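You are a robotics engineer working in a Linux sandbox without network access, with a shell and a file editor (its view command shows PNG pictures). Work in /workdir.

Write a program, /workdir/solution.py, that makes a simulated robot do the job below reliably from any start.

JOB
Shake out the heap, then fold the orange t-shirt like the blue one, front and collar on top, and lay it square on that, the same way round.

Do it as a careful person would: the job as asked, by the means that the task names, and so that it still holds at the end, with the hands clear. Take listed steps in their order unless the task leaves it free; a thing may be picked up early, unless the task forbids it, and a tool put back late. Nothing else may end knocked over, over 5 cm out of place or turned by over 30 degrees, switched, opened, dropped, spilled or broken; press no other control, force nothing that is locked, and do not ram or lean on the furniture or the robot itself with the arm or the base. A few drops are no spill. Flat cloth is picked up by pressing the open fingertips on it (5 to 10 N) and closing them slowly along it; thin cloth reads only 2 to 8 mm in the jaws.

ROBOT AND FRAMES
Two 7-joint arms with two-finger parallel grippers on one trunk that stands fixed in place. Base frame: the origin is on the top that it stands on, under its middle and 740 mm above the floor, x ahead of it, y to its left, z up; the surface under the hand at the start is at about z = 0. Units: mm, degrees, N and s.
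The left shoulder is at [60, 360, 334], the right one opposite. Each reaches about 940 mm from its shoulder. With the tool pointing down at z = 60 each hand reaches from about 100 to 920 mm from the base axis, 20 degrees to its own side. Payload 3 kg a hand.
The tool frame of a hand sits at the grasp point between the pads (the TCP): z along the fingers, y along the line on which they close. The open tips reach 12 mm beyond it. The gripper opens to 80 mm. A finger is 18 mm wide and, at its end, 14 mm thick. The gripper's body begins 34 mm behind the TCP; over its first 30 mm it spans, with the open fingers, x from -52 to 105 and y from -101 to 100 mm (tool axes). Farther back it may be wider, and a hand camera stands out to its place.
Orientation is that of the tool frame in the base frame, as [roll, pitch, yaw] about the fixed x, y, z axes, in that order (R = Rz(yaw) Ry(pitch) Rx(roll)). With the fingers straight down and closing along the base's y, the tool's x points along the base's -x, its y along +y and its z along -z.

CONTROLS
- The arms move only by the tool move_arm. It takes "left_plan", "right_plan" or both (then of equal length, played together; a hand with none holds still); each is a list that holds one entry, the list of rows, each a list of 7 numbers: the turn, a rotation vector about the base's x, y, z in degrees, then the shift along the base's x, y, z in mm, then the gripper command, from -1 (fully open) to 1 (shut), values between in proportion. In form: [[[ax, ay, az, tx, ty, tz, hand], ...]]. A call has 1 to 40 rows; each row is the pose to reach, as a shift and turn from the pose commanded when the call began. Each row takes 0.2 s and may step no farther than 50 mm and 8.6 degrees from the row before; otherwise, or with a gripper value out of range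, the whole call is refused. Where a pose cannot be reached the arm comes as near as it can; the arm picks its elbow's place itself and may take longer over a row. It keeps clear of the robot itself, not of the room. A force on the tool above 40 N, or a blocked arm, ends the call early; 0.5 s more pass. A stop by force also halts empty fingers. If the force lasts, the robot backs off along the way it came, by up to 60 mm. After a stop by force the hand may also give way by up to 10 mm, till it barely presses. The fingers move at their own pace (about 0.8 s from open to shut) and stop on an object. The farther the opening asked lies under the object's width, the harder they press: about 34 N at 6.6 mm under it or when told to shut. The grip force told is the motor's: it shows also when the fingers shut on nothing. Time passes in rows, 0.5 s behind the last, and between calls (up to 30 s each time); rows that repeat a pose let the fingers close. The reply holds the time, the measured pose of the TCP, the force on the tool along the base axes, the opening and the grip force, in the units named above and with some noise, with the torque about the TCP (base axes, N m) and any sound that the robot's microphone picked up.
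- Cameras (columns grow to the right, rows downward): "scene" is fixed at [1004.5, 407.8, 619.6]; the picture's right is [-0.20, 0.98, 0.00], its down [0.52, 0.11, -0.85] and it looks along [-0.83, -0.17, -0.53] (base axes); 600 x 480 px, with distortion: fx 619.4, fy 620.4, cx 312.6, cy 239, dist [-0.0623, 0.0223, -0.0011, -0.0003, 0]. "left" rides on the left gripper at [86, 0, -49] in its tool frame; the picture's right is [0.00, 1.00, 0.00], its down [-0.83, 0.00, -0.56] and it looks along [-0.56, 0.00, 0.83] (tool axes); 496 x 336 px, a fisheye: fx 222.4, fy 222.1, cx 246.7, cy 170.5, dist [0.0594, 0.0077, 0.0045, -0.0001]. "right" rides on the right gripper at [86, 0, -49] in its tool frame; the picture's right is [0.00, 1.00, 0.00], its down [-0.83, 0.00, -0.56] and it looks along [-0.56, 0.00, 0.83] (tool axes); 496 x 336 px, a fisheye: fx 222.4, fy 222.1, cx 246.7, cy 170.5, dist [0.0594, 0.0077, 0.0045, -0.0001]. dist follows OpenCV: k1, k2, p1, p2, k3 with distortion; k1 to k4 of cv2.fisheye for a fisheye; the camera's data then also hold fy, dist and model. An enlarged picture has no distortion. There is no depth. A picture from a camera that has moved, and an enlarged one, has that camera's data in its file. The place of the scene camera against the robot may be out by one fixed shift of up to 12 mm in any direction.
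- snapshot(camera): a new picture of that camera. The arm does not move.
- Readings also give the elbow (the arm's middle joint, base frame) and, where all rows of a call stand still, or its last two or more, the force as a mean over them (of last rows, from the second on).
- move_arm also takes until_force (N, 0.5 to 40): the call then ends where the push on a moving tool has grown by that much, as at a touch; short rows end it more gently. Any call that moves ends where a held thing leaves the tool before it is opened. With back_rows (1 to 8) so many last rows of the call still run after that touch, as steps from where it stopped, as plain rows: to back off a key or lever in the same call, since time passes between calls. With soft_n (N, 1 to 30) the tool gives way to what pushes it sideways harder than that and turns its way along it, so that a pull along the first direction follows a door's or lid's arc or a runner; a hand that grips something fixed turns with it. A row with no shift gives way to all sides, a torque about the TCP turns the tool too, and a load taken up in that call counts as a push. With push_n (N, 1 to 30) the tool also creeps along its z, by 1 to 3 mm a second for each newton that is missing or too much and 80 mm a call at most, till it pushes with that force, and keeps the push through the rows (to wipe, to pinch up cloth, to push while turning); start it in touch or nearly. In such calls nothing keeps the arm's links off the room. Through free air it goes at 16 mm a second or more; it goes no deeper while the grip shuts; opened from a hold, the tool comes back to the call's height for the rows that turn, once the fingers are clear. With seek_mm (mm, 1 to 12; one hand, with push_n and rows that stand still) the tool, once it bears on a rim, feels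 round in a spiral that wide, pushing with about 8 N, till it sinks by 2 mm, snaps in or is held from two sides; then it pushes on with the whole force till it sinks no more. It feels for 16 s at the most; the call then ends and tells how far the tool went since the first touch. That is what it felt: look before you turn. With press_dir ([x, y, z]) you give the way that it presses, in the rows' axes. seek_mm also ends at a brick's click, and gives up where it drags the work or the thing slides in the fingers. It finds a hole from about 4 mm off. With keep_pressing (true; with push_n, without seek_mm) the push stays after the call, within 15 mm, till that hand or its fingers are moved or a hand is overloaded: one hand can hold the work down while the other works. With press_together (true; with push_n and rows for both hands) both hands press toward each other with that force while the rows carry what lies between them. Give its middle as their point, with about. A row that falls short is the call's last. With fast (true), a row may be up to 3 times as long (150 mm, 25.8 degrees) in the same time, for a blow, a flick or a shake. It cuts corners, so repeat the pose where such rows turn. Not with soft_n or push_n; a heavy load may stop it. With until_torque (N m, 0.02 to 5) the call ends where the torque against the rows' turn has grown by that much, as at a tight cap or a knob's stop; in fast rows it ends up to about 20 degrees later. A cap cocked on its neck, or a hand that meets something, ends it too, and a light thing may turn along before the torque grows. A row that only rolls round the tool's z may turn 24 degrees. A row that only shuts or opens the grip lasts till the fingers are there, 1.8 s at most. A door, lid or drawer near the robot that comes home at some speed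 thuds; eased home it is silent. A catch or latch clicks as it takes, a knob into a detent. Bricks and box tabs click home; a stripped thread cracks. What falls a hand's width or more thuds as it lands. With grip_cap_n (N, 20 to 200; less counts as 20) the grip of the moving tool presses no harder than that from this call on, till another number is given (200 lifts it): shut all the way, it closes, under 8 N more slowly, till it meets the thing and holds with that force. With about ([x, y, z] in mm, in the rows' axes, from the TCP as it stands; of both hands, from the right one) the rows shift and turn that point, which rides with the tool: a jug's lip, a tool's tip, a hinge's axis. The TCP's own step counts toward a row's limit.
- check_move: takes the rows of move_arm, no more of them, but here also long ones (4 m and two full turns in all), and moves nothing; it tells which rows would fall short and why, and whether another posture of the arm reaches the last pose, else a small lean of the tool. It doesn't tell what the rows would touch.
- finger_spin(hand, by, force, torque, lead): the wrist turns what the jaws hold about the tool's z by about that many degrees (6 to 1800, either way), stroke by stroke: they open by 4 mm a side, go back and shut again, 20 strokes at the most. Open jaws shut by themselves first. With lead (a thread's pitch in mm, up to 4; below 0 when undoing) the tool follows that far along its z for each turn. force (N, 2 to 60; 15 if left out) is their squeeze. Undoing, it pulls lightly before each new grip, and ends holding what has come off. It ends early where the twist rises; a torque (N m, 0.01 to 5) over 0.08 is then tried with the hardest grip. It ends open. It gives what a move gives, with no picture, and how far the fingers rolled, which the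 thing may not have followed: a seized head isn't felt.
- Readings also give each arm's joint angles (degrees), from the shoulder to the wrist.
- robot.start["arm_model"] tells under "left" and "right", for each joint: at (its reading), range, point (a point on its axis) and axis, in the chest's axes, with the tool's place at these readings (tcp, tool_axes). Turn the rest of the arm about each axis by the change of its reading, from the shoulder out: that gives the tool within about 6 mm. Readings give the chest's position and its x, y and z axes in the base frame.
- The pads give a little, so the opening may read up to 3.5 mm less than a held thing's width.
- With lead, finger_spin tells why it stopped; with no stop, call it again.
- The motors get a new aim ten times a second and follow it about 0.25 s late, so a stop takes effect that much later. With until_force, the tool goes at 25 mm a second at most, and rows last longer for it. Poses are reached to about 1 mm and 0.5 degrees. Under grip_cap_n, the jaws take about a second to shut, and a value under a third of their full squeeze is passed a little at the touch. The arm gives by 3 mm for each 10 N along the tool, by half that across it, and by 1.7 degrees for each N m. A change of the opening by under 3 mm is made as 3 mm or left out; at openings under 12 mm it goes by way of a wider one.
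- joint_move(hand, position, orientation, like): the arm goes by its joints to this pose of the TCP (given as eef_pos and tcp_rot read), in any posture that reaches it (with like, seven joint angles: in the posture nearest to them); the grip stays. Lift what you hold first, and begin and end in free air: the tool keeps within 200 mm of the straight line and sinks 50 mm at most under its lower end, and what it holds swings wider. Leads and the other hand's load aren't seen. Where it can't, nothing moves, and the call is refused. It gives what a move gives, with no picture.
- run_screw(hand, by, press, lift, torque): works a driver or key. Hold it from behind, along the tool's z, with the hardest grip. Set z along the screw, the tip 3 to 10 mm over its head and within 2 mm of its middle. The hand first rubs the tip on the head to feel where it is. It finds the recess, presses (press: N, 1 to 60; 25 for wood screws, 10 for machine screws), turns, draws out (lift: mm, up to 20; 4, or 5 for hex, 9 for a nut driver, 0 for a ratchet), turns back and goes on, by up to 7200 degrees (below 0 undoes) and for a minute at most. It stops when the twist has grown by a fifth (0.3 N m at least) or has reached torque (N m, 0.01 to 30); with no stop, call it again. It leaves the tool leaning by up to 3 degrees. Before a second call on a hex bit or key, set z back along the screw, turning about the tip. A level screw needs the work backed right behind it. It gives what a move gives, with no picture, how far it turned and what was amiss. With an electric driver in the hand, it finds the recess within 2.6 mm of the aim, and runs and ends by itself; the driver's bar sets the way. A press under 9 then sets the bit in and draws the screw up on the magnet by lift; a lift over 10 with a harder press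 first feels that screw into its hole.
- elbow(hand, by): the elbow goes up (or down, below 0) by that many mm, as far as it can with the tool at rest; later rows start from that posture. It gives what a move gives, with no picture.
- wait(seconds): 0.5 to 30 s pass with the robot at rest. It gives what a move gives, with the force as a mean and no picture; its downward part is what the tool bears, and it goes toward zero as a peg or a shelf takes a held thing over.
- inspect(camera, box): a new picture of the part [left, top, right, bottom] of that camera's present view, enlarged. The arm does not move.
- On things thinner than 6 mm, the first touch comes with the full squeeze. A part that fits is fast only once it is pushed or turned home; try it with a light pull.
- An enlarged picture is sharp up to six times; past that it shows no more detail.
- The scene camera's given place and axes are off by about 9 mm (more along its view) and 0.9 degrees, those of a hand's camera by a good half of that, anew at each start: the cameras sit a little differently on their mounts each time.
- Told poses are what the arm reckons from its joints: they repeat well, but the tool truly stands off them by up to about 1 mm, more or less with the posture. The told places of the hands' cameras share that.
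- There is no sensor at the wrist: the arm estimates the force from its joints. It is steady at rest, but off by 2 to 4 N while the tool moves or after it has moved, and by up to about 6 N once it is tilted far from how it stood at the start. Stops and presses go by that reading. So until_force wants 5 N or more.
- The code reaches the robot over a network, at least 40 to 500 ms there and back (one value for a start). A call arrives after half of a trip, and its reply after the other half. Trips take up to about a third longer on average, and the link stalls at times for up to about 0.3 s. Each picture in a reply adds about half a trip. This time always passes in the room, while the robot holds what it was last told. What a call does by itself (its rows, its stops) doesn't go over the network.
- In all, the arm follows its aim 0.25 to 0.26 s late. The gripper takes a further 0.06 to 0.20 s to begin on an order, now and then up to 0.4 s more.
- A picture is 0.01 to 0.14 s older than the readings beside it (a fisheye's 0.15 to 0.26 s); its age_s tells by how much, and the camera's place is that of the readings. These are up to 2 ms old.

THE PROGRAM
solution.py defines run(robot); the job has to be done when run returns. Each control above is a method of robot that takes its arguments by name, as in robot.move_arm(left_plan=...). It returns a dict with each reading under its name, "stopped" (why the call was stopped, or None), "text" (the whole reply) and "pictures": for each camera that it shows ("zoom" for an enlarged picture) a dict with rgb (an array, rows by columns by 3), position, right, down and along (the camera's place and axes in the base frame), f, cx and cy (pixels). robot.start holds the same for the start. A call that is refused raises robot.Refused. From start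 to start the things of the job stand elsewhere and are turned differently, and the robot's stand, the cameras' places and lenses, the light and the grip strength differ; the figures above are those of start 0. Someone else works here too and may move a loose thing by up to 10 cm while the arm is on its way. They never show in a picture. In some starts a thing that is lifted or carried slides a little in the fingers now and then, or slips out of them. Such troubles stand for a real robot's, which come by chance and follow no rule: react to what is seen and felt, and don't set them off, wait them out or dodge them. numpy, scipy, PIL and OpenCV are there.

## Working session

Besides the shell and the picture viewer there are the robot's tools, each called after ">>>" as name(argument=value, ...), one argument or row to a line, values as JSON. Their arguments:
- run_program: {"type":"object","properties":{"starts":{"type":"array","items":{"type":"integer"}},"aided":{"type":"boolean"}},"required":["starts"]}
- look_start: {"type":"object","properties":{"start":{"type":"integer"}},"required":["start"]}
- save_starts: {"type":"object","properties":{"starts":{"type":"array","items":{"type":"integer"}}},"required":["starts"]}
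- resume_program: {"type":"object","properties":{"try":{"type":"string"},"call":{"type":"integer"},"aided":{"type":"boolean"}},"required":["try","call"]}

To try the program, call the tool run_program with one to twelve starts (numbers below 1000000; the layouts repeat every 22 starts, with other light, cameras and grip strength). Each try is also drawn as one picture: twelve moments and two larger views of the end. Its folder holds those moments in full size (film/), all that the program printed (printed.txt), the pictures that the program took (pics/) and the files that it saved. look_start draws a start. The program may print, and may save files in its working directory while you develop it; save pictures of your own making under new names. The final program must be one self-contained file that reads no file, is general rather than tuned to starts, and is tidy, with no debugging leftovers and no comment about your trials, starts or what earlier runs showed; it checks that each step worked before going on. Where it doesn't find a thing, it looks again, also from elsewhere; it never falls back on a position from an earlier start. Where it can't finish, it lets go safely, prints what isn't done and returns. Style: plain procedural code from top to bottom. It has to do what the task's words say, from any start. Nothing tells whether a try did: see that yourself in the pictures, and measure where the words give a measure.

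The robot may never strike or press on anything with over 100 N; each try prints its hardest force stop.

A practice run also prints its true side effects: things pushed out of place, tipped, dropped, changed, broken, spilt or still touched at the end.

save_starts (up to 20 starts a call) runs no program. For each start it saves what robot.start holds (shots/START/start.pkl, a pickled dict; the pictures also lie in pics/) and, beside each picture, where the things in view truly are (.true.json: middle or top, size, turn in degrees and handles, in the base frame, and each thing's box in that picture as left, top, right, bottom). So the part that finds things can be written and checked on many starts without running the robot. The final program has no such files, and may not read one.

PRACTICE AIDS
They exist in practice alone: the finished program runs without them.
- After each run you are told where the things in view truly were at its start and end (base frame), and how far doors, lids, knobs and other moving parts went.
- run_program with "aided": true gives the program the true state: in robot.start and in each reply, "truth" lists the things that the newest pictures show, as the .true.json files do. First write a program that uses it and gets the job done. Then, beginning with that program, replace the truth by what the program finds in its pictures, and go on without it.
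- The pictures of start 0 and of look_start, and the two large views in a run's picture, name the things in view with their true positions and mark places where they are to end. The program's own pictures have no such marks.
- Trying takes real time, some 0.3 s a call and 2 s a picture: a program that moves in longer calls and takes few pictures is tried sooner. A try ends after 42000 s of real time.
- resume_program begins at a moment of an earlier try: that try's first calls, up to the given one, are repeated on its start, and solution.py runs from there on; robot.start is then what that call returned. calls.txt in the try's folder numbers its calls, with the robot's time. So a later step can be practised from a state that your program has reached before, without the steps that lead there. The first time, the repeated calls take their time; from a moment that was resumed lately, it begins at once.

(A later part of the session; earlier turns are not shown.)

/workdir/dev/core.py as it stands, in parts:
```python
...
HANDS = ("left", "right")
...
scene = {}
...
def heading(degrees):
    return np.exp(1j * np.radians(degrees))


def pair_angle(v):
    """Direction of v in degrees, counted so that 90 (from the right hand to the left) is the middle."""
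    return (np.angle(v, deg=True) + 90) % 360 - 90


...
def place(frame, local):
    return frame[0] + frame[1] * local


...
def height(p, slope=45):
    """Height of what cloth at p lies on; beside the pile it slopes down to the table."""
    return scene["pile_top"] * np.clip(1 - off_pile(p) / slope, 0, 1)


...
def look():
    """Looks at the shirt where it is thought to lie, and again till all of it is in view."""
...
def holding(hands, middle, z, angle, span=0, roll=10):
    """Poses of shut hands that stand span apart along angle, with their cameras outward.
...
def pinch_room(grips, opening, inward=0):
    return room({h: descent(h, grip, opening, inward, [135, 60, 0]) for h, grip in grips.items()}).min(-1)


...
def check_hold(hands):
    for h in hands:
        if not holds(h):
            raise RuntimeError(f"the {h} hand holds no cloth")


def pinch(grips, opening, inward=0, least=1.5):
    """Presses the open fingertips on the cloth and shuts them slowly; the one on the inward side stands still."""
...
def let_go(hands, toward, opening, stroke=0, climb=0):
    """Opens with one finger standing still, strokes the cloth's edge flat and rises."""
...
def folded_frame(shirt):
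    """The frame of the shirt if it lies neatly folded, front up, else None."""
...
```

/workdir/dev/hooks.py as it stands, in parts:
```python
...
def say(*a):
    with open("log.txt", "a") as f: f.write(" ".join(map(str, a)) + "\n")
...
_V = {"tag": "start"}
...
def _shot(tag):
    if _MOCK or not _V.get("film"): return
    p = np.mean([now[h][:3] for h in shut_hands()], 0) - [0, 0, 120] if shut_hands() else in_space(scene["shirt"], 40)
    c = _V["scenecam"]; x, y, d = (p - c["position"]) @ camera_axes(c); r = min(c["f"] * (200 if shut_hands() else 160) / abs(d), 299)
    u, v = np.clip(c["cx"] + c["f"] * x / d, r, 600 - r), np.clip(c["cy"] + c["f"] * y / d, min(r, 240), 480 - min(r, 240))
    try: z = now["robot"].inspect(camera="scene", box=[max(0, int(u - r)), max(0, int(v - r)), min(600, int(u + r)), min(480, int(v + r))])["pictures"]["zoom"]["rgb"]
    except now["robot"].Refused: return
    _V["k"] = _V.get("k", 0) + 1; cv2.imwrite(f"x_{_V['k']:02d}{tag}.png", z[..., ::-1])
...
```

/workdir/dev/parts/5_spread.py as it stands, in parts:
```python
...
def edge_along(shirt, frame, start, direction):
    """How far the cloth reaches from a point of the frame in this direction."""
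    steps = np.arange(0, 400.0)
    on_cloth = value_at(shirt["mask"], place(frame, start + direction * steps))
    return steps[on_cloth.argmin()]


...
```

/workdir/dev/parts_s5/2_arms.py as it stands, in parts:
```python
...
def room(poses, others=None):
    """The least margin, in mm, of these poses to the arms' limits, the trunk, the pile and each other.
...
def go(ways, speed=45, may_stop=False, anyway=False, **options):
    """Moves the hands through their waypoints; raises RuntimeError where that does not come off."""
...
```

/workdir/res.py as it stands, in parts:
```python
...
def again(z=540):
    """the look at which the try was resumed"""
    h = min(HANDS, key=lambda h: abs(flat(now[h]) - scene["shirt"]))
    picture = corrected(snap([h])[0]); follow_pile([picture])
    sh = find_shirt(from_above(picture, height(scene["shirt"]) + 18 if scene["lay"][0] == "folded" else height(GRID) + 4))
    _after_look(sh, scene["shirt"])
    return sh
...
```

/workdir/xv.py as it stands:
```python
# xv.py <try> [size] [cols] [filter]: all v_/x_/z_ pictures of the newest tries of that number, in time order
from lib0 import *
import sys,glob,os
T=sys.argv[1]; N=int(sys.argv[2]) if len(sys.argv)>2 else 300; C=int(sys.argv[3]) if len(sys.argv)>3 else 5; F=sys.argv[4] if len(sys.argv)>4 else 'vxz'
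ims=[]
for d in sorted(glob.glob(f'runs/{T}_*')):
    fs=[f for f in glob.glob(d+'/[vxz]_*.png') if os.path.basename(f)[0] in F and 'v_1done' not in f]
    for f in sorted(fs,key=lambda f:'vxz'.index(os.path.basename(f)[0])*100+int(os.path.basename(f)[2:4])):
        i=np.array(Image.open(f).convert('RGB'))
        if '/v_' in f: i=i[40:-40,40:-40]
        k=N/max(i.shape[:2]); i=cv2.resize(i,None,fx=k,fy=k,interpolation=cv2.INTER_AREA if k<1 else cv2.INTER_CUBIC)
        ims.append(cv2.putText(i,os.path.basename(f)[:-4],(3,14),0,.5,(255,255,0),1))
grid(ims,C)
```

```bash
cd /workdir && cat dev/parts/1_head.py dev/parts/4_cloth.py
```

```text
"""Shakes out the orange t-shirt, folds it like the blue one and lays it square on that.

The shirt is passed from tip to tip till it hangs by its sleeves, then laid face down by its hem. Its
sleeves are folded across the back, it is lifted by the shoulders, so that its sides close behind it, and laid
onto the pile in an S, front and collar on top. Every step is chosen from a new picture, so a step that failed
is simply done again.

Places on the table are complex numbers, x + iy in mm. A frame is a pair (origin, direction).
A pose of a hand is [x, y, z, yaw, lean x, lean y, opening]: at yaw 0 the fingers close along y with
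the camera on the robot's side, and the wrist leans by so many degrees toward x and y.
"""
import cv2
import numpy as np
from scipy.optimize import least_squares
from scipy.spatial import ConvexHull
from scipy.spatial.transform import Rotation

HANDS = ("left", "right")
OTHER = {"left": "right", "right": "left"}
SIDE = {"left": 1, "right": -1}
SHOULDER = {"left": 60 + 360j, "right": 60 - 360j}
SHOULDER_Z, UPPER_ARM, FOREARM = 334, 327, 393
CAMERA = np.array([86.0, 0, -49])
PARK = {h: np.array([460, 570 * SIDE[h], 340, -50 * SIDE[h], 0, 0, 80.0]) for h in HANDS}
# Balls (x, y, z, radius) that enclose a hand, in its tool frame, and the trunk, in the base frame.
HAND_BALLS = np.array([[0, y, -68, 36] for y in (-70, -35, 0, 35, 70)]
                      + [[0, 0, z, r] for z, r in ((-120, 50), (-165, 52), (-207, 58), (-245, 52))]
                      + [[86, 0, -52, 27], [0, 30, -15, 20], [0, -30, -15, 20]], float)
TRUNK_BALLS = np.array([[0, 0, z, 55 if z < 160 else 25] for z in range(30, 800, 55)], float)
# The lowest points of a shut hand, and the way in which they move as it opens.
UNDERSIDE = np.array([[0, -14, 12], [0, 14, 12], [100, 0, -34]] + [[x, y, -36] for x in (-25, 25) for y in (-90, -45, 45, 90)])
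JAWS = np.sign(UNDERSIDE) * [0, 1, 0] * (UNDERSIDE[:, 2:] > 0)
# At this height of the tool its fingertips press on thin cloth but just miss the bare table.
PINCH_Z = 13.4

# Half outlines: the real part runs toward the collar, the imaginary part to the side.
TOP = [-13, -1 + 46j, -27 + 100j, -42 + 140j, -58 + 170j]
SLEEVE = [-100 + 218j, -170 + 185j, -168 + 146j]
HEM = [0, 143j, -70 + 143j]
FOLDED = [87, 94 + 43j, 64 + 84j, -84 + 77j, -95]
COLLAR = np.array([70 - 50j, 55 - 39j, 44 - 25j, 38, 44 + 25j, 55 + 39j, 70 + 50j])
# How far from the shirt's middle its sides are folded, and how far below its top the shoulders are held.
FOLD_LINE, INSET = 83, 33
# How far the shirt hangs down from one tip, from two tips and from its hem.
TIP_DROP, TIPS_DROP, HEM_DROP = 420, 305, 362
# How far apart the hands hold two tips at most and the hem, and how far they like to draw back with the hem.
TIPS_SPAN, HEM_SPAN, HEM_ROOM = 355, 256, 400
# What it costs, in mm of that way, to lay the chest on the pile, and how much farther it then comes to lie.
PILE_COST, PILE_SLIDE = 70, 22
GRIP_ANGLES = 90 + np.arange(-120, 121, 15)
ROUNDS = 60

CELL = 2.5
GRID = np.arange(-100, 950, CELL)[:, None] + 1j * np.arange(-850, 850, CELL)

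now = {}
scene = {}


# ---------------------------------------------------------------- plane geometry

def unit(v):
    return v / (np.abs(v) + 1e-9)


def heading(degrees):
    return np.exp(1j * np.radians(degrees))


def pair_angle(v):
    """Direction of v in degrees, counted so that 90 (from the right hand to the left) is the middle."""
    return (np.angle(v, deg=True) + 90) % 360 - 90


def over(x):
    return np.maximum(x, 0)


def place(frame, local):
    return frame[0] + frame[1] * local


def local(frame, p):
    return (p - frame[0]) / frame[1]


def in_space(p, z):
    return np.stack(np.broadcast_arrays(np.real(p), np.imag(p), z), -1)


def flat(xy):
    return xy[..., 0] + 1j * xy[..., 1]


def length(v):
    return np.linalg.norm(v, axis=-1, keepdims=True) + 1e-9


def mirrored(half):
    """The whole outline, from the end of one half round to the end of the other."""
    half = np.array(half, complex)
    return np.r_[half[half.imag > 0][::-1].conj(), half]


def convex_sides(corners):
    sides = ConvexHull(np.c_[corners.real, corners.imag]).equations
    return flat(sides), -sides[:, 2]


def outside(sides, p):
    """How far p lies outside a convex shape (below 0: inside)."""
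    return ((np.asarray(p)[..., None] * sides[0].conj()).real - sides[1]).max(-1)


def off_pile(p):
    return outside(convex_sides(place(scene["pile"], mirrored(FOLDED))), p)


def height(p, slope=45):
    """Height of what cloth at p lies on; beside the pile it slopes down to the table."""
    return scene["pile_top"] * np.clip(1 - off_pile(p) / slope, 0, 1)


# ---------------------------------------------------------------- handling cloth

def holding(hands, middle, z, angle, span=0, roll=10):
    """Poses of shut hands that stand span apart along angle, with their cameras outward.

    The wrists of hands that are close together roll apart, unless the arm is bent too sharply for that.
    """
    poses = {}
    for h in hands:
        outward = SIDE[h] * heading(angle)
        p = middle + outward * span / 2
        lean = (len(hands) == 2) * (np.asarray(span) < 200) * np.clip((abs(p - SHOULDER[h]) + z - 390) / 8, 0, roll)
        poses[h] = pose(p, np.maximum(z, height(p, 5) + 22), angle - 90 - 90 * SIDE[h], outward * lean)
    return poses


def descent(h, grip, opening, inward, levels):
    """Poses so far above a pinch, with the jaws open and the finger on the inward side over the grip."""
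    p = flat(grip) - inward * opening / 2
    lean = lean_of(leaned(h, pose(p, PINCH_Z, grip[..., 3], lean_of(grip))))
    z = PINCH_Z + 0.15 * abs(lean) + scene["pile_top"] * (off_pile(p) < -5)
    return pose(p[..., None], z[..., None] + levels, grip[..., 3:4], lean[..., None], opening)


def pinch_room(grips, opening, inward=0):
    return room({h: descent(h, grip, opening, inward, [135, 60, 0]) for h, grip in grips.items()}).min(-1)


def holds(h, least=0.7):
    return h in shut_hands() and least < now["reply"][h + "_opening"]


def check_hold(hands):
    for h in hands:
        if not holds(h):
            raise RuntimeError(f"the {h} hand holds no cloth")


def pinch(grips, opening, inward=0, least=1.5):
    """Presses the open fingertips on the cloth and shuts them slowly; the one on the inward side stands still."""
    above = {h: descent(h, grip, opening, inward, [135, 42]) for h, grip in grips.items()}
    middle = np.mean([flat(p) for p in [*grips.values(), *(now[h] for h in shut_hands())]])
    aside = {h: unit(flat(grip) - middle) * over(150 - abs(flat(grip) - middle)) for h, grip in grips.items()}
    if pinch_room(grips, opening, inward) < -8:
        raise RuntimeError("no room for the pinch")
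    travel({h: way[0] + pose(aside[h], 0, 0) for h, way in above.items()})
    go(above, 100)
    gaps = np.r_[np.linspace(opening, 12, 5), 0, 0]
    for h, grip in grips.items():
        on_pile = above[h][1, 2] > 80
        way = descent(h, grip, opening, inward, [25, 20, 15, 10, 6, 4, 2] + [0, -2, -4] * int(on_pile))
        for deeper in (0, 0.6, 1.2):
            go({h: way}, may_stop=True, anyway=True, until_force=9 if on_pile else 12)
            z = max(way[-1, 2] - 2, now["reply"][h + "_eef_pos"][2] - 2.2) - deeper
            go({h: pose(flat(grip) - inward * gaps / 2, z + (gaps == 0), grip[3], lean_of(way[-1]), gaps)}, may_stop=True, anyway=True)
            if holds(h, least) or z > way[6, 2] + 14:
                break
            go({h: pose(flat(now[h]), now[h][2] + np.array([4, 4, 4]), grip[3], lean_of(now[h]), opening)}, anyway=True)
    check_hold(grips)


def let_go(hands, toward, opening, stroke=0, climb=0):
    """Opens with one finger standing still, strokes the cloth's edge flat and rises."""
    shifts = toward * (opening * np.array([0.25] + [0.5] * 6) + stroke * np.array([0, 0, 0, 0.5, 1, 1, 1]))
    rises = np.array([0, 0, 0, climb / 2, climb, 50, 110])
    gaps = opening * np.array([0.5] + [1] * 6)
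    keep = [0, 1, 2, 3, 4, 5, 6] if stroke > 20 else [0, 1, 2, 4, 5, 6] if stroke else [0, 1, 2, 5, 6]
    go({h: pose(flat(now[h]) + shifts, now[h][2] + rises, now[h][3], lean_of(now[h]), gaps)[keep] for h in hands}, anyway=True)


def rise(h):
    """Lifts an open hand off the cloth, away from the other hand and the trunk."""
    aside = np.r_[0, 70 * heading(np.arange(0, 360, 45))]
    ways = pose(flat(now[h]) + np.outer(aside, [0, 1]), now[h][2] + np.array([45, 120]), now[h][3], lean_of(now[h]), 34)
    go({h: ways[np.argmax(np.minimum(room({h: ways[:, 1]}, now), 70) - abs(aside) / 10)]}, 70, anyway=True)


def set_down(hands):
    """Lowers what these hands hold, opens them and lifts them clear."""
    ways = {}
    for h in hands:
        low = min(now[h][2], height(flat(now[h])) + 45)
        lean = unit(lean_of(now[h])) * min(abs(lean_of(now[h])), 12) * (abs(flat(now["left"] - now["right"])) < 200)
        ways[h] = pose(flat(now[h]), low, now[h][3], lean, np.array([0, 34, 34, 34]))
    if ways:
        if room(rows_through(ways, 45), now).min() < 0:
            travel({})
        go(ways, anyway=True)
    for h in ways:
        rise(h)


def lift(goals, speed):
    """Peels the held shirt off what it lies on and takes it to these poses. It must not drag over the pile."""
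    start, end = (np.mean([flat(poses[h]) for h in goals]) for poses in (now, goals))
    along, choices = scene["shirt"] - start, []
    for peel in (1.2, 0.8, 0.4, 0) if off_pile(start + along * np.arange(3)).min() < -10 else (0.4, 0):
        middle = start + peel * along * np.array([0.2, 0.75, 1, 0.5, 0]) + (end - start) * np.array([0, 0, 0, 0.5, 1])
        for share in np.array([[0, 0.1, 0.4, 0.7, 1], [0.2, 0.7, 1, 1, 1]]):
            ways = {}
            for h, goal in goals.items():
                first, last = flat(now[h]) - start + 1e-6, flat(goal) - end + 1e-6
                ways[h] = now[h] + np.outer(share, goal - now[h])
                z = now[h][2] + (goal[2] - now[h][2]) * np.array([0.15, 0.5, 1, 1, 1])
                ways[h][:, :3] = in_space(middle + first * (last / first) ** share, z)
            choices.append((min(room(rows_through(ways, speed), now)[1:].min(), -2), ways))
    go(max(choices, key=lambda c: c[0])[1], speed)
    check_hold(goals)


def recover(keep_hold):
    """After a hitch: opens the hands and lifts them clear. One that holds the shirt up may keep it."""
    now["reply"] = now["robot"].wait(seconds=0.5)
    take_bearings(HANDS)
    keeper = [h for h in HANDS if keep_hold and holds(h) and now[h][2] > 120][:1]
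    holders = [] if keeper else list(filter(holds, HANDS))
    for h in HANDS:
        try:
            if h in keeper:
                scene["shirt"] = flat(now[h])
            elif h not in holders and (now[h][6] == 0 or now[h][2] < 120):
                go({h: pose(flat(now[h]), now[h][2] + np.zeros(3), now[h][3], lean_of(now[h]), 34)}, anyway=True)
                rise(h)
            if h == HANDS[-1]:
                set_down(holders)
        except (RuntimeError, now["robot"].Refused) as hitch:
            print("while letting go:", hitch)


# ---------------------------------------------------------------- choosing places

def awkward(h, p):
    """How hard it is for this hand to work at p."""
    reach = abs(p - SHOULDER[h])
    cramped = over(310 - reach) + 2 * over(280 - reach) + 3 * over(260 - abs(p - SHOULDER[OTHER[h]]))
    return cramped + over(reach - 680) + over(170 - np.real(p))


def pair_cost(frame, spot):
    """How hard it is to work with the left hand at this spot of the frame and the right one opposite."""
    askew = abs(np.angle(frame[1], deg=True))
    return awkward("left", place(frame, spot)) + awkward("right", place(frame, np.conj(spot))) + askew / 4


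def crowding(frame, half, mind_pile=True):
    """The cost of a cloth of this half outline reaching onto the pile, against the arms or over the table's edge."""
    free = [-outside(scene["table"], GRID) - 5] + [abs(GRID - s) - 105 for s in SHOULDER.values()]
    free += [off_pile(GRID) - 15] * mind_pile
    rim = even_outline(mirrored(half))[0]
    points = place((frame[0][:, None], frame[1][:, None]), np.r_[rim[::4], (rim[::12] + rim.mean()) / 2, rim.mean()])
    depth = over(-value_at(np.min(free, 0), points)).max(1)
    return 5 * depth + depth**2 / 4


def spots(xs, ys, angles, lengths=0):
    """Every combination of a place, a direction and a length."""
    return [a.ravel() for a in np.meshgrid(xs[:, None] + 1j * ys, heading(angles), lengths)]


def cheapest(cost, margin):
    """The index of the cheapest candidate that leaves the arms room (margin gives that)."""
    for chunk in np.argsort(cost)[:1600].reshape(-1, 40):
        spare = margin(chunk)
        if spare.max() > 6:
            return chunk[np.argmin(cost[chunk] + over(20 - spare) + 1e4 * (spare <= 6))]
    raise RuntimeError("no room to lay the shirt")
```

```bash
cd /workdir && cat dev/parts/5_spread.py; cat runs/054*/log.txt | cut -c1-330
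```

```text
# ---------------------------------------------------------------- shaking out

def shake_and_lay(hands, frame, laid, cost, drop, span=0, halt=999):
    """Lifts the held shirt, shakes it and lays its free end out flat; the hands keep their hold.

    The cheapest of the candidates is taken and given back: frame is where the free end comes to lie,
    pointing away from the hands, laid is how far they have room to draw back and drop how high they begin.
    """
    def way(k):
        away, far = frame[1][k, None], laid[k, None]
        back = np.minimum(far, [-20, -65, 25, -20, 5, 110, halt, 999])
        z = (drop + 0 * laid)[k, None] - back + [95, 95, 95, 50, 0, 0, 0, 0]
        z[..., -1] = 30 if halt < 999 else 45
        spans = span - over(span - HEM_SPAN) * np.array([0, 0, 0, 0, 0, 0.7, 1, 1])
        angle = pair_angle(away * (1j if len(hands) == 2 else -SIDE[hands[0]]))
        return holding(hands, frame[0][k, None] - away * back, z, angle, spans)

    k = cheapest(cost, lambda k: (room(way(k), PARK) + [0, 10, 10, 0, 0, 0, 0, 0]).min(-1))
    ways = way(k)
    scene["lay"] = None, None
    travel({})
    lift({h: p[0] for h, p in ways.items()}, 90)
    go({h: p[[2, 1] * 3 + [0] * 5] for h, p in ways.items()}, 135)
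    go({h: p[3:-1] for h, p in ways.items()})
    scene["shirt"] = frame[0][k] - frame[1][k] * min(laid[k], 300) / 2
    check_hold(hands)
    return (frame[0][k], frame[1][k]), laid[k]


def lay_in_line(h):
    """Lays the shirt that hangs from this hand in a line, with its lowest tip toward the other hand."""
    end, away, laid = spots(np.arange(160, 401, 20), SIDE[h] * np.arange(20, 261, 20),
                            -90 * SIDE[h] + np.arange(-45, 46, 7.5), 270)
    frame = (end + away * laid, away)
    cost = crowding(frame, [100 + 70j, -300 + 70j]) / 2 + 2 * awkward(OTHER[h], place(frame, 66)) + awkward(h, end) / 2
    cost += abs(frame[0] - 280 + 50j * SIDE[h]) / 3
    return shake_and_lay([h], frame, laid, cost, TIP_DROP)[0]


def toward_trunk(lengths, aside):
    """Candidates for a lay with both hands that ends before the trunk: frames, lengths and costs."""
    end, away, laid = spots(np.arange(110, 321, 15), np.arange(-aside, aside + 1, 15), np.arange(-45, 46, 7.5), lengths)
    return (end + away * laid, away), laid, lengths.max() - laid + 0.15 * pair_cost((end, away), 130j)


def look_ahead(lay):
    """What the two hands that hold the shirt see of its laid end, each on its side; the strip between is filled in."""
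    q, hand = local(lay, GRID), local(lay, flat(now["left"]))
    grid = place(lay, q.real + 1j * np.where(q.imag > 0, 1, -1) * np.maximum(abs(q.imag), 45))
    left, right = (from_above(corrected(p), height(grid) + 4, grid) for p in snap(HANDS))
    colours = np.where(q.imag[..., None] * hand.imag > 0, left, right)
    colours[q.real < hand.real + 25] = np.nan
    return find_shirt(colours)


def lay_by_tips(span):
    """Lays out what hangs below the two held tips; gives the frame of that and what the hands see of it."""
    frame, laid, cost = toward_trunk(np.array([120, 135, 150]), 90)
    cost += crowding(frame, [28, 28 + 150j, -90 + 170j, -190 + 170j]) + pair_cost(frame, -30 + 128j)
    cost += 2 * abs(np.angle(frame[1], deg=True)) + abs(frame[0].imag) / 2
    lay = shake_and_lay(HANDS, frame, laid, cost, TIPS_DROP, span)[0]
    return lay, look_ahead(lay)


def hem_lays():
    """Candidates for a lay by the hem: frames, lengths, costs and drops. If need be, the chest lies on the pile."""
    frame, laid, cost = toward_trunk(np.arange(HEM_ROOM - 135, HEM_ROOM + 1, 15), 150)
    half = [-55, 8 + 72j, -35 + 195j, -90 + 230j, -170 + 195j, -250 + 145j]
    cost += pair_cost(frame, -45 + 72j)
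    for sleeve in (-102 + 170j, -102 - 170j):
        cost += np.minimum(*(awkward(h, place(frame, sleeve)) for h in HANDS))
    beside = crowding(frame, half) + 1.3 * over(30 - off_pile(frame[0]))
    upon = crowding(frame, half, False) + PILE_COST
    for side in (1j, -1j):
        shoulder, sleeve = (off_pile(place(frame, PILE_SLIDE + spot)) for spot in (-41 + 72 * side, -100 + 125 * side))
        upon += 2 * over(22 + shoulder) + 0.4 * over(34 + shoulder) + 2 * over(26 - sleeve)
    return frame, laid, cost + np.minimum(beside, upon), HEM_DROP + scene["pile_top"] * (upon < beside)


def lay_by_hem(grips, inward):
    """Takes the hem's corners and lays the whole shirt out with its collar away from the robot."""
    pinch(grips, 28, inward)
    lay, laid = shake_and_lay(HANDS, *hem_lays(), HEM_SPAN, 220)
    taut = HEM_DROP - 22 - 0.7 * height(place(lay, -35), 5)
    back = min(laid - 12, taut)
    ends = holding(HANDS, place(lay, -np.array([back, laid])), 30, pair_angle(1j * lay[1]), HEM_SPAN)
    for h, (end, last) in ends.items():
        lean = lean_of(leaned(h, last))
        ends[h] = pose(flat(end), 20 + 0.42 * abs(lean), end[3], lean)
    go(ends)
    let_go(HANDS, -lay[1], 24, min(laid - 12 - back, 48))
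    scene["lay"] = "by the hem", lay


def best_grip(h, spot, inward):
    """A grip for this spot, across the inward direction if there is room for that, and its margin."""
    grips = holding([h], spot, 0, GRIP_ANGLES)
    spare = pinch_room(grips, 40)
    k = np.argmax(np.minimum(spare, 20) - abs(GRIP_ANGLES - 90) / 30 + 5 * abs((heading(GRIP_ANGLES) / inward).real))
    return {h: grips[h][k]}, spare[k]


def take(hands, spot, inward):
    """Pinches this spot with the first of these hands that has room; gives that hand."""
    for h in hands:
        grip, spare = best_grip(h, spot, inward)
        if spare > 0:
            pinch(grip, 40)
            return h
    raise RuntimeError("the shirt is out of reach")


def just_inside(shirt, tip):
    """A spot on the cloth just inside this point of its outline, and the direction that leads there."""
    inward = unit(GRID[shirt["mask"] & (abs(GRID - tip) < 45)].mean() - tip)
    return tip + 24 * inward, inward


def outermost(shirt, frame, around, outward, within):
    """The outline's outermost point near this place of the frame."""
    points = local(frame, shirt["edge"][0])
    return shirt["edge"][0][np.argmax((points / outward).real - 100 * over(abs(points - around) - within))]


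def best_fit(shirt, model, directions):
    frame = fits(shirt["edge"], model, directions, 1)[0]
    return matched(shirt["edge"], model, frame).mean(), frame


def face_up(shirt, around):
    return np.sum(abs(shirt["print"] - around) < 70) * CELL**2 > 600


def edge_along(shirt, frame, start, direction):
    """How far the cloth reaches from a point of the frame in this direction."""
    steps = np.arange(0, 400.0)
    on_cloth = value_at(shirt["mask"], place(frame, start + direction * steps))
    return steps[on_cloth.argmin()]


def pair_grips(shirt, frame, asides, inset):
    """Grips for both hands at these places across the frame, just inside the far edge, and their inward direction."""
    left, right = (place(frame, 1j * s - 70 - inset + edge_along(shirt, frame, 1j * s - 70, 1)) for s in asides)
    return holding(HANDS, (left + right) / 2, 0, pair_angle(left - right), abs(left - right)), 1j * unit(left - right)


def hem_fit(shirt, lay):
    return best_fit(shirt, pattern(HEM), lay[1] * heading(np.arange(-36, 37, 3)))


def flat_hem(shirt, lay):
    """The grips for the hem's corners and their inward direction, if the hem lies flat there; else None."""
    share, frame = hem_fit(shirt, lay)
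    if share < 0.8 or area(shirt["mask"]) < 39000:
        return None
    asides = [side * (np.clip(edge_along(shirt, frame, -24, 1j * side), 125, 160) - 18) for side in (1, -1)]
    grips, inward = pair_grips(shirt, frame, asides, 32)
    return (grips, inward) if pinch_room(grips, 28, inward) > -3 else None


def nearest_first(spot):
    return sorted(HANDS, key=lambda h: awkward(h, spot) + abs(spot - SHOULDER[h]) / 20)


def take_tip(shirt, merit):
    """Takes the shirt by the point of its outline with the most merit, if that is a sound place to pinch."""
    points, normals = shirt["edge"]
    inside = points - 24 * normals
    unsound = over(outside(scene["table"], points) + 30) + 3 * over(40 - abs(off_pile(inside) - 5))
    unsound += np.minimum(*(awkward(h, inside) for h in HANDS))
    luck = now["dice"].uniform(0, 1 + 40 * scene["hitches"], len(points))
    spot, inward = just_inside(shirt, points[np.argmax(merit - unsound + luck)])
    take(nearest_first(spot), spot, inward)


def take_sleeve(shirt, frame, crosswise):
    """Takes the shirt that lies in this frame by a sleeve. Taken crosswise, it will come to lie the other side up."""
    choices = []
    for h in HANDS:
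        side = 1j * SIDE[h] * (-1 if crosswise else 1)
        spot, inward = just_inside(shirt, outermost(shirt, frame, -120 + 185 * side, side, 70))
        choices.append((min(best_grip(h, spot, inward)[1], 20) + abs(local(frame, spot).imag) / 5, h, spot, inward))
    _, h, spot, inward = max(choices, key=lambda c: c[0])
    take([h], spot, inward)


def pass_on(h):
    """Lays out the shirt that hangs from this hand and takes its lowest tip. If both then hold a tip, goes on with both."""
    line = lay_in_line(h)
    shirt = glance(line[0])
    if shirt is None:
        raise RuntimeError("the shirt is out of sight")
    tip = outermost(shirt, line, -80, 1, 220)
    spot, inward = just_inside(shirt, tip)
    if local(line, tip).real > -15 and best_grip(OTHER[h], spot, inward)[1] > 0:
        return spread(take([OTHER[h]], spot, inward))
    set_down([h])
    take(nearest_first(spot), spot, inward)


def spread(newest):
    """Trades the two held tips for the corners that hang lowest, till the hem lies flat before the hands."""
    span = TIPS_SPAN
    for trades in range(4):
        lay, shirt = lay_by_tips(span)
        if shirt is None:
            break
        if hem_fit(shirt, lay)[0] > 0.75:
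            set_down(HANDS)
            return scene.update(lay=("by two tips", lay))
        points = local(lay, shirt["edge"][0])
        corner = np.argmax(points.real + 0.55 * abs(points.imag) - 9 * over(-105 - points.real))
        h = HANDS[int(points[corner].imag < 0)]
        spot, inward = just_inside(shirt, shirt["edge"][0][corner])
        if trades == 3 or best_grip(h, spot, inward)[1] <= 0:
            break
        set_down([h])
        newest = take([h], spot, inward)
        between = np.hypot(TIPS_DROP + points[corner].real - 24, span / 2 + abs(points[corner].imag))
        span = np.clip(between - 30, 200, TIPS_SPAN)
    set_down([OTHER[newest]])


   pile (580,295)@-96 [([584.0, 299.0, 30.0], 175.0), ([589.0, 294.0, 10.0], 172.0)]
   blue at (584,299) [175.0]
L1 t=204 c=2 real=90 step=resumed mid (515,-43) area 57 print 0 whole True held []
   pinch t=220 c=9 l[361, 23, 16, -89, 0, 8] op 4.1 r[364, -103, 17, 91, 0, -1] op 3.5 [z16.5 F3 [z16.3 F1 [z18.4 F6 [z18.9 F4
L2 t=231 c=15 real=187 step=half mid (612,-47) area 34 print 0 whole True held []
   widths [[85, 85, 84, 89, 89, 76, 0], [98, 101, 97, 94, 87, 82, 0]] [[[1, -74, 34], [-9, 38, 24], [-101, -4, 17], [-38, -11, 15], [10, -8, 6], [-90, -3, 15]]] [([[-170, 84, 24], [-179, -77, 14], [-4, -82, 30], [4, 72, 10]], 47.0, 0.27)]
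turn over 199.0 143.531355459356 [37. 37. 78. 76. 70. 59.]
   pinch t=249 c=23 l[556, 30, 18, -92, 0, 10] op 6.2 r[551, -114, 18, 88, 0, -10] op 3.5 [z19.5 F6 [z20.2 F5 [z19.6 F7 [z19.5 F5
   release t=256 c=26 l[397, 64, 27, -60, -5, 9] op 5.3 r[470, -62, 27, 120, 7, -13] op 3.5
L3 t=263 c=31 real=340 step=flipped mid (395,-24) area 40 print 4225 whole True held []
   folded NO size (226,210) fill 0.85 jut [7, 10, 4, 4] at (337,-154)@-62 461
   true [[[27, 104, 3], [23, -70, 2], [0, 0, 7], [68, 18, 10], [109, 1, 3], [-14, -5, 15]]] [([[-92, -98, 6], [90, -81, 11], [78, 97, 9], [-105, 64, 9]], 41.0, 0.35)] [([584.0, 299.0, 30.0], 175.0)] (579,296)@-95
end t=263 c=33 real=342
```

```bash
cd /workdir && cat > dev/xg.py <<'EOF'
def packet_frame(shirt, direction):
    points = shirt["edge"][0]
    turn = heading(cv2.minAreaRect(np.c_[points.real, points.imag].astype("f4"))[2]) * 1j ** np.arange(4)
    direction = turn[np.argmax((turn / direction).real)]
    q = points / direction
    low, high = (np.percentile(q.real, k) + 1j * np.percentile(q.imag, k) for k in (2, 98))
    return (low + high) / 2 * direction, direction

def flip_one(shirt, frame, pile, base, bite=44, ahead=15, stroke=30):
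    back = bite + 2 - edge_along(shirt, frame, 0, -1)
    hang = edge_along(shirt, frame, 0, 1) - back
    start, sweep = place(frame, back), np.radians([90, 90, 65, 40, 15, 0])
    p = np.r_[place(frame, back + np.array([-15, -20, 0, 40])), place(pile, back + hang * (1 - np.cos(sweep)) + ahead * np.sin(sweep))]
    z = np.r_[height(start) + np.array([70, 140, 200, 250]), base + hang * np.sin(sweep) + [75, 15, 15, 15, 15, 27]]
    choices = []
    for h in HANDS:
        for first in pair_angle(frame[1] * np.array([1j, -1j])):
            for full_turn in (-360, 0, 360):
                turn = np.angle(-pile[1] / frame[1], deg=True) + full_turn
                grips = holding([h], start, 0, first)
                way = holding([h], p, z, first + turn * (np.arange(len(p)) > 3))
                spare = min(pinch_room(grips, bite, frame[1]), room(way).min(), 30)
                choices.append((spare - abs(turn) / 50, grips, way))
    spare, grips, way = max(choices, key=lambda c: c[0])
    say("flip one", back, hang, spare)
    pinch(grips, bite, frame[1], 4)
    scene["lay"] = None, None
    go({h: w[:5] for h, w in way.items()}, 36)
    check_hold(grips); _shot("hang")
    go({h: w[4:] for h, w in way.items()})
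    check_hold(grips)
    let_go(grips, -pile[1], bite, stroke)
    scene.update(shirt=pile[0], lay=("folded", None))
EOF
cat > dev/x55.py <<'EOF'
def experiment():
    d = scene["lay"][1][1]
    sh = again()
    frame = packet_frame(sh, d)
    flip_one(sh, frame, (380 - 30j, heading(-150)), 0)
    _V["tag"] = "flipped"; folded_frame(look()); _shot("done")
EOF
python3 res.py 054:1132:2 -- dev/xf.py dev/xg.py dev/x55.py; cat dev/parts/2_arms.py
```

```text
1294 dev/core.py
054_start1132 call 112
# ---------------------------------------------------------------- the arms

def pose(p, z, yaw, lean=0, opening=0):
    return np.stack(np.broadcast_arrays(np.real(p), np.imag(p), z, yaw, np.real(lean), np.imag(lean), opening), -1) * 1.0


def lean_of(poses):
    return flat(poses[..., 4:])


def leaning(lean):
    return Rotation.from_rotvec(in_space(1j * lean, 0).reshape(-1, 3), degrees=True)


def tool_axes(poses):
    """The tool's x, y and z as rows."""
    yaw = heading(poses[..., 3])
    upright = np.stack([in_space(-yaw, 0), in_space(1j * yaw, 0), in_space(0 * yaw, -1)], -2)
    return upright @ leaning(lean_of(poses)).inv().as_matrix().reshape(upright.shape)


def turn_of(poses):
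    return Rotation.from_matrix(tool_axes(poses).swapaxes(-1, -2))


def across(v, axis):
    v = v - (v * axis).sum(-1, keepdims=True) * axis
    return v / length(v)


def wrist(h, poses):
    """The wrist's middle and the flange, as seen from the shoulder."""
    slant = heading(abs(lean_of(poses)))
    up = in_space(unit(lean_of(poses)) * slant.imag, slant.real)
    flange = poses[..., :3] + 210 * up - in_space(SHOULDER[h], SHOULDER_Z)
    return flange - 88 * across(flange, up), flange


def elbow(middle):
    """Where the elbow stands over an arm whose wrist has this middle."""
    reach = length(middle)
    along = (UPPER_ARM**2 + reach**2 - FOREARM**2) / (2 * reach)
    return middle / reach * along + across(np.eye(3)[2], middle / reach) * np.sqrt(over(UPPER_ARM**2 - along**2))


def leaned(h, poses):
    """The poses, leaning just enough to keep the wrist in easy reach and off the trunk, and the elbow off a wall behind.

    Near the table the jaws stay level.
    """
    tried = np.repeat(poses[..., None, :], 28, -2)
    radial, yaw, free = flat(tried) - SHOULDER[h], heading(tried[..., 3]), 1.5 * over(tried[..., 2] - 20)
    near = np.hypot(abs(radial), tried[..., 2] + 210 - SHOULDER_Z) < 620
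    lean = lean_of(tried) + np.arange(0, 56, 2) * np.where(near, unit(unit(radial) + 2), -unit(radial))
    lean = np.clip((lean / yaw).real, -12 - free, 24 + free) + 1j * np.clip((lean / yaw).imag, -free, free)
    tried[..., 4], tried[..., 5] = (lean * yaw).real, (lean * yaw).imag
    middle, flange = wrist(h, tried)
    strain = over(228 - length(middle)[..., 0]) + over(length(middle)[..., 0] - 690) + over(265 - abs(flat(flange)))
    strain += over(-(flat(elbow(middle)) / unit(flat(middle))).real - 85) + over(190 - abs(flat(middle) + SHOULDER[h]))
    return np.take_along_axis(tried, strain.round().argmin(-1)[..., None, None], -2)[..., 0, :]


def arm_balls(h, poses):
    w = wrist(h, poses)[0]
    bend = elbow(w)
    links = [bend + (w - bend) * k for k in np.linspace(0, 1, 6)] + [bend * k for k in (0, 0.35, 0.7)]
    links += [0 * w - [0, 0, down] for down in (90, 180, 270)] + [w + in_space(-60j * SIDE[h] * unit(flat(w)), 0)]
    centres = np.concatenate([poses[..., None, :3] + HAND_BALLS[:, :3] @ tool_axes(poses),
                              np.stack(links, -2) + in_space(SHOULDER[h], SHOULDER_Z)], -2)
    return centres, np.r_[HAND_BALLS[:, 3], 84, 84, 80, 76, 70, 66, [70] * 3, 80, 80, 90, 78]


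def clearance(a, b):
    apart = np.linalg.norm(a[0][..., :, None, :] - b[0][..., None, :, :], axis=-1)
    return (apart - a[1][:, None] - b[1]).min((-1, -2))


def shut_hands():
    return [h for h in HANDS if now[h][6] == 0]


def room(poses, others=None):
    """The least margin, in mm, of these poses to the arms' limits, the trunk, the pile and each other.

    Unless others tells where it is, a hand without poses is taken to hold still if shut, else to park.
    """
    others = others or {**PARK, **{h: now[h] for h in shut_hands()}}
    poses = {h: leaned(h, p) for h, p in poses.items()}
    balls = {h: arm_balls(h, poses.get(h, others[h])) for h in HANDS}
    margins = [clearance(balls["left"], balls["right"])]
    for h, p in poses.items():
        middle, flange = wrist(h, p)
        reach = length(middle)[..., 0]
        twist = SIDE[h] * (np.angle(flat(flange), deg=True) - p[..., 3]) - 45
        margins += [2 * (reach - 214), 2 * (706 - reach), 3 * (155 - abs(twist)), abs(flat(middle) + SHOULDER[h]) - 170,
                    clearance((balls[h][0], np.minimum(balls[h][1], 62)), (TRUNK_BALLS[:, :3], TRUNK_BALLS[:, 3])) - 8]
        if "pile" in scene:
            low = p[..., None, :3] + (UNDERSIDE + JAWS * p[..., None, 6:] / 2) @ tool_axes(p)
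            margins.append(8 * (low[..., 2] - height(flat(low), 18) + 2).min(-1))
    return np.min(np.broadcast_arrays(*margins), 0)


def take_bearings(hands):
    """Takes the measured poses as those from which the next rows are counted."""
    for h in hands:
        side, _, fingers = Rotation.from_euler("xyz", now["reply"][h + "_tcp_rot"], degrees=True).as_matrix().T
        lean = -unit(flat(fingers)) * np.degrees(np.arctan2(abs(flat(fingers)), -fingers[2]))
        middle = -90 * SIDE[h]
        yaw = middle + np.angle(-flat(leaning(-lean).apply(side)[0]) / heading(middle), deg=True)
        opening = min(now["reply"][h + "_opening"], 80)
        now[h] = np.r_[now["reply"][h + "_eef_pos"], yaw, lean.real, lean.imag, opening * (opening > 20)]


def rows_through(ways, speed):
    """Rows from the present poses through the waypoints, in steps of at most speed mm."""
    stops = {h: np.vstack([now[h], leaned(h, np.array(way, ndmin=2))]) for h, way in ways.items()}
    legs = np.array([np.diff(s, axis=0) for s in stops.values()])
    need = np.maximum(length(legs[..., :3]) / speed, length(legs[..., 3:6]) / (speed / 6))
    counts = np.ceil(need.max(0)[:, 0]).astype(int)
    rows = {}
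    for h, s in stops.items():
        rows[h] = np.vstack([np.linspace(a, b, n + 1)[1:] for a, b, n in zip(s, s[1:], counts)])
        rows[h][:, 6] = np.repeat(s[1:, 6], counts)
    return rows


def go(ways, speed=45, may_stop=False, anyway=False, **options):
    """Moves the hands through their waypoints; raises RuntimeError where that does not come off."""
    rows = rows_through(rows_through(ways, speed), speed * 1.08)
    if not anyway and room(rows, now).min() < min(-8, room({h: now[h] for h in rows}, now) - 2):
        raise RuntimeError("no room for the move")
    for first in range(0, len(next(iter(rows.values()))), 40):
        plans = {}
        for h in rows:
            part = rows[h][first:first + 40]
            turns = (turn_of(part) * turn_of(now[h]).inv()).as_rotvec(degrees=True)
            plans[h + "_plan"] = [np.c_[turns, part[:, :3] - now[h][:3], 1 - part[:, 6] / 40].tolist()]
        now["reply"] = reply = now["robot"].move_arm(**plans, **options, fast=speed > 45)
        now.update({h: rows[h][:first + 40][-1] for h in rows})
        if reply["stopped"] or any(length(now[h][:3] - reply[h + "_eef_pos"]) > 12 for h in rows):
            take_bearings(rows)
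            if not may_stop:
                raise RuntimeError(reply["stopped"] or "a hand fell short")


def arc(h, start, goal):
    """Waypoints that lead round the arm's own shoulder, well above the table."""
    way = np.linspace(start, goal, 4 + int(length((goal - start)[:4])[0] / 60))
    ends = flat(way[[0, -1]]) - SHOULDER[h]
    p = SHOULDER[h] + np.linspace(*abs(ends), len(way)) * np.exp(1j * np.linspace(*np.angle(ends), len(way)))
    return np.vstack([pose(p, np.maximum(way[:, 2], 150), way[:, 3], lean_of(way), goal[6])[1:-1], goal])


def swing(h, goal):
    """Takes an empty hand to this pose by its joints, with the elbow straight above the arm."""
    w, flange = wrist(h, goal)
    reach, bearing = length(w)[0], np.angle(flat(flange), deg=True)
    raised = np.degrees(np.arcsin(w[2] / reach) + np.arccos((UPPER_ARM**2 + reach**2 - FOREARM**2) / (2 * UPPER_ARM * reach)))
    bend = 206.7 - np.degrees(np.arccos((UPPER_ARM**2 + FOREARM**2 - reach**2) / (2 * UPPER_ARM * FOREARM)))
    joints = np.array([-SIDE[h] * bearing, 75.4 - raised, 0, bend, 0, 104.6 + raised - bend, SIDE[h] * (goal[3] - bearing)])
    try:
        now["reply"] = now["robot"].joint_move(hand=h, position=goal[:3].tolist(), like=joints.tolist(),
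                                               orientation=turn_of(goal).as_euler("xyz", degrees=True).tolist())
    except now["robot"].Refused:
        return go({h: arc(h, now[h], goal)}, 100)
    take_bearings([h])
    if length(now[h][:3] - goal[:3]) > 12:
        raise RuntimeError(now["reply"]["stopped"] or "a hand fell short")


def travel(goals):
    """Takes the empty hands to these poses, in an order that keeps them apart. An empty hand with none parks."""
    def merit(order):
        places, least = dict(now), 25
        for h, goal in order:
            least = min(least, room({h: arc(h, places[h], goal)}, places).min())
            places[h] = goal
        return least - 3 * len(order)

    moves = [(h, leaned(h, goals.get(h, PARK[h]))) for h in HANDS if h not in shut_hands()]
    moves = sorted(((h, goal) for h, goal in moves if length((goal - now[h])[:6]) > 8), key=lambda m: m[0] in goals)
    orders = [moves, moves[::-1]]
    orders += [[(h, PARK[h]) for h, _ in order[-count:]] + order for order in orders for count in (1, 2)]
    for h, goal in max(orders, key=merit):
        swing(h, goal)
```

>>> resume_program(
  try="054_start1132",
  call=112,
  aided=true,
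)

```text
start 1132: the program ran to its end; ended at 263 s after 17 calls; force stops 0; side effects: none; picture: runs/055_start1132/film.png
truly, at the start (base frame, mm): orange t-shirt middle [363.0, 434.0, 33.0], its own corners (two of the hem, then the upper outer ends) [[416.0, 344.0, 3.0], [404.0, 433.0, 1.0], [422.0, 515.0, 4.0], [277.0, 381.0, 1.0]], the middle of its top edge [305.0, 517.0, 11.0], 23% lying open; folded blue t-shirt middle [584.0, 299.0, 30.0], turned 175.0 degrees; folded yellow t-shirt middle [589.0, 294.0, 10.0], turned 172.0 degrees; sewing board middle [592.0, 130.0, -157.0], turned -90.0 degrees
truly, at the end (base frame, mm): orange t-shirt middle [391.0, -27.0, 17.0], its own corners (two of the hem, then the upper outer ends) [[405.0, -152.0, 10.0], [294.0, -10.0, 4.0], [388.0, -27.0, 15.0], [379.0, -58.0, 2.0]], the middle of its top edge [327.0, -92.0, 9.0], 29% lying open; folded blue t-shirt middle [584.0, 299.0, 30.0], turned 175.0 degrees; folded yellow t-shirt middle [589.0, 294.0, 10.0], turned 172.0 degrees
```

```bash
cd /workdir; cat runs/055*/log.txt | cut -c1-330 | tail -8; python3 xv.py 055 250 5 xz
```

```text
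L1 t=232 c=2 real=145 step=resumed mid (612,-46) area 34 print 0 whole True held []
flip one -51.0 150.0 26.52177169799805
   pinch t=246 c=7 l[562, -45, 17, -94, 0, 0] op 4.6 [z18.4 F7 [z19.0 F3
   release t=253 c=10 l[424, -5, 27, -60, 0, 0] op 4.6
L2 t=261 c=15 real=271 step=flipped mid (389,-31) area 34 print 2119 whole True held []
   folded NO size (209,211) fill 0.77 jut [27, 7, 5, 7] at (352,-161)@-39 427
   true [[[66, 93, 10], [44, -86, 4], [-10, -7, 15], [18, 8, 2], [79, -4, 9], [-12, -5, 17]]] [([[-84, -82, 21], [71, -76, 23], [66, 93, 10], [-77, 78, 29]], 58.0, 0.29)] [([584.0, 299.0, 30.0], 175.0)] (580,295)@-96
end t=261 c=17 real=272
```

View /tmp/m.png

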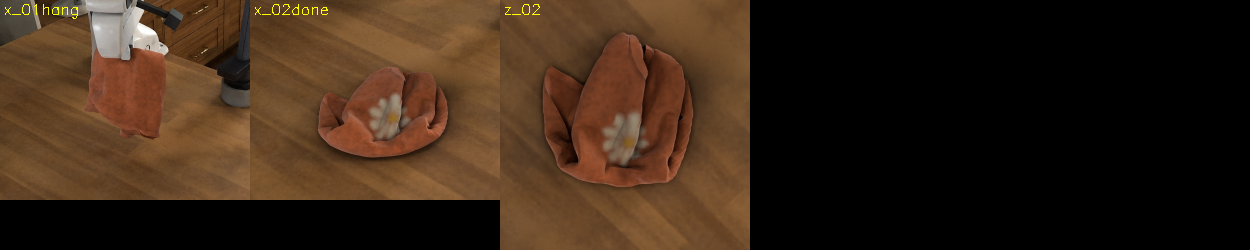

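```bash
cd /workdir; cat dev/t15.py; python3 dev/t15.py 040,052
```

```text
exec(open('/workdir/dev/st.py').read())
from PIL import Image
ims=[]
for T,s,n,st,rest in looks(sys.argv[1].split(','),('hem',)):
    d=load(T,s,n); sh=d['shirt']
    if sh is None or d['P'] is None: continue
    fr,ok=top_of(sh,d['last'])
    q=local(fr,d['P']); r=widths(sh,fr,np.arange(-40,-161,-10)).max(1)
    t=[t for t in d['truth'] if 'orange' in t['name']][0]
    up=face_up(sh,place(fr,-145))
    sl=sorted(q[2:4],key=lambda p:-p.imag)
    print(T,s,n,'L%2d'%(int(s)%22),'ok' if ok else 'NO','up' if up else '  ','pile%4.0f'%off_pile(place(fr,-40)),'top%4.0f'%local(d['last'],fr[0]).real,'neck',np.round(q[4]),int(t['neck'][2]),'sleeves',np.round(sl),r.astype(int))
    g=place(fr,1.6*(np.arange(30,-130,-1)[:,None]+1j*np.arange(160,-160,-1)))
    im=np.clip(np.exp(np.nan_to_num(from_above(d['pic'],height(g)+4,g)))*1.4,0,255).astype('u1')
    for k,p in enumerate(q[2:]): cv2.circle(im,(int(160-p.imag/1.6),int(30-p.real/1.6)),3,(0,0,0) if k<2 else (255,255,255),1)
    ims.append(cv2.putText(im,f'{s}:{n}',(2,12),0,.45,(255,255,0),1))
while len(ims)%5: ims.append(0*ims[0])
Image.fromarray(np.vstack([np.hstack(ims[i:i+5]) for i in range(0,len(ims),5)])).save('/tmp/m.png')
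040 1123 11 L 1 ok    pile 343 top   2 neck (-9+5j) 5 sleeves [-90.+216.j -71.-189.j] [229 204]
040 1124 6 L 2 ok    pile 493 top   9 neck (-10+4j) 8 sleeves [-108.+203.j  -68.-155.j] [217 184]
040 1126 9 L 4 ok up pile  58 top   5 neck (-13-2j) 4 sleeves [ -71.+155.j -113.-199.j] [180 210]
040 1126 14 L 4 ok    pile  67 top  -1 neck (-3+4j) 6 sleeves [-85.+210.j -75.-200.j] [220 212]
040 1129 15 L 7 ok    pile -66 top  13 neck (-16+14j) 48 sleeves [-94.+170.j -75.-174.j] [182 179]
040 1132 5 L10 ok    pile 237 top  10 neck (-11-3j) 5 sleeves [-79.+216.j -68.-157.j] [219 185]
040 1133 17 L11 ok    pile  99 top   7 neck (-6+1j) 6 sleeves [-89.+208.j -66.-160.j] [220 188]
040 1134 6 L12 ok    pile -76 top  20 neck (-14+5j) 44 sleeves [-91.+188.j -79.-189.j] [191 192]
040 1136 8 L14 ok    pile -69 top   8 neck (-3+8j) 47 sleeves [-63.+179.j -99.-168.j] [191 176]
040 1139 6 L17 ok    pile 291 top -18 neck (-11+3j) 2 sleeves [-89.+219.j -90.-193.j] [227 210]
040 1141 9 L19 ok up pile -70 top  24 neck (-8-3j) 43 sleeves [-116.+153.j -102.-158.j] [172 185]
052 1144 6 L 0 ok    pile -80 top  20 neck (-5+2j) 47 sleeves [-100.+169.j -108.-158.j] [172 166]
052 1145 6 L 1 ok    pile 340 top   3 neck (-0-1j) 2 sleeves [-60.+189.j -65.-174.j] [202 191]
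052 1146 6 L 2 ok    pile 342 top   9 neck (-8+1j) 6 sleeves [-75.+206.j -65.-158.j] [219 188]
052 1147 5 L 3 ok up pile -65 top  25 neck (-28+14j) 44 sleeves [-108.+171.j  -58.-159.j] [175 168]
052 1147 10 L 3 ok    pile -72 top  23 neck (-10+8j) 49 sleeves [-106.+163.j -100.-156.j] [165 177]
052 1148 6 L 4 ok    pile 111 top  -2 neck (-4+2j) 5 sleeves [-86.+216.j -84.-214.j] [222 221]
052 1149 6 L 5 ok    pile -72 top  13 neck (-6+4j) 42 sleeves [-58.+148.j -90.-161.j] [176 176]
052 1149 14 L 5 ok    pile -63 top  31 neck (-6+13j) 48 sleeves [-120.+164.j  -98.-150.j] [179 176]
052 1151 7 L 7 ok    pile -75 top  12 neck (-4+1j) 42 sleeves [-57.+198.j -84.-187.j] [205 200]
052 1152 6 L 8 ok    pile 118 top  19 neck (-5+1j) 7 sleeves [-66.+134.j -67.-167.j] [179 187]
052 1153 6 L 9 ok    pile -65 top  26 neck (-30-7j) 42 sleeves [-72.+161.j -60.-210.j] [167 218]
052 1156 6 L12 ok    pile -60 top  22 neck (-5+4j) 48 sleeves [-100.+172.j -115.-127.j] [181 150]
052 1158 6 L14 ok    pile -75 top  13 neck (-5+12j) 43 sleeves [-85.+197.j -41.-142.j] [205 164]
052 1161 6 L17 ok    pile 493 top  17 neck (-6+1j) 2 sleeves [-81.+205.j -86.-134.j] [219 179]
```

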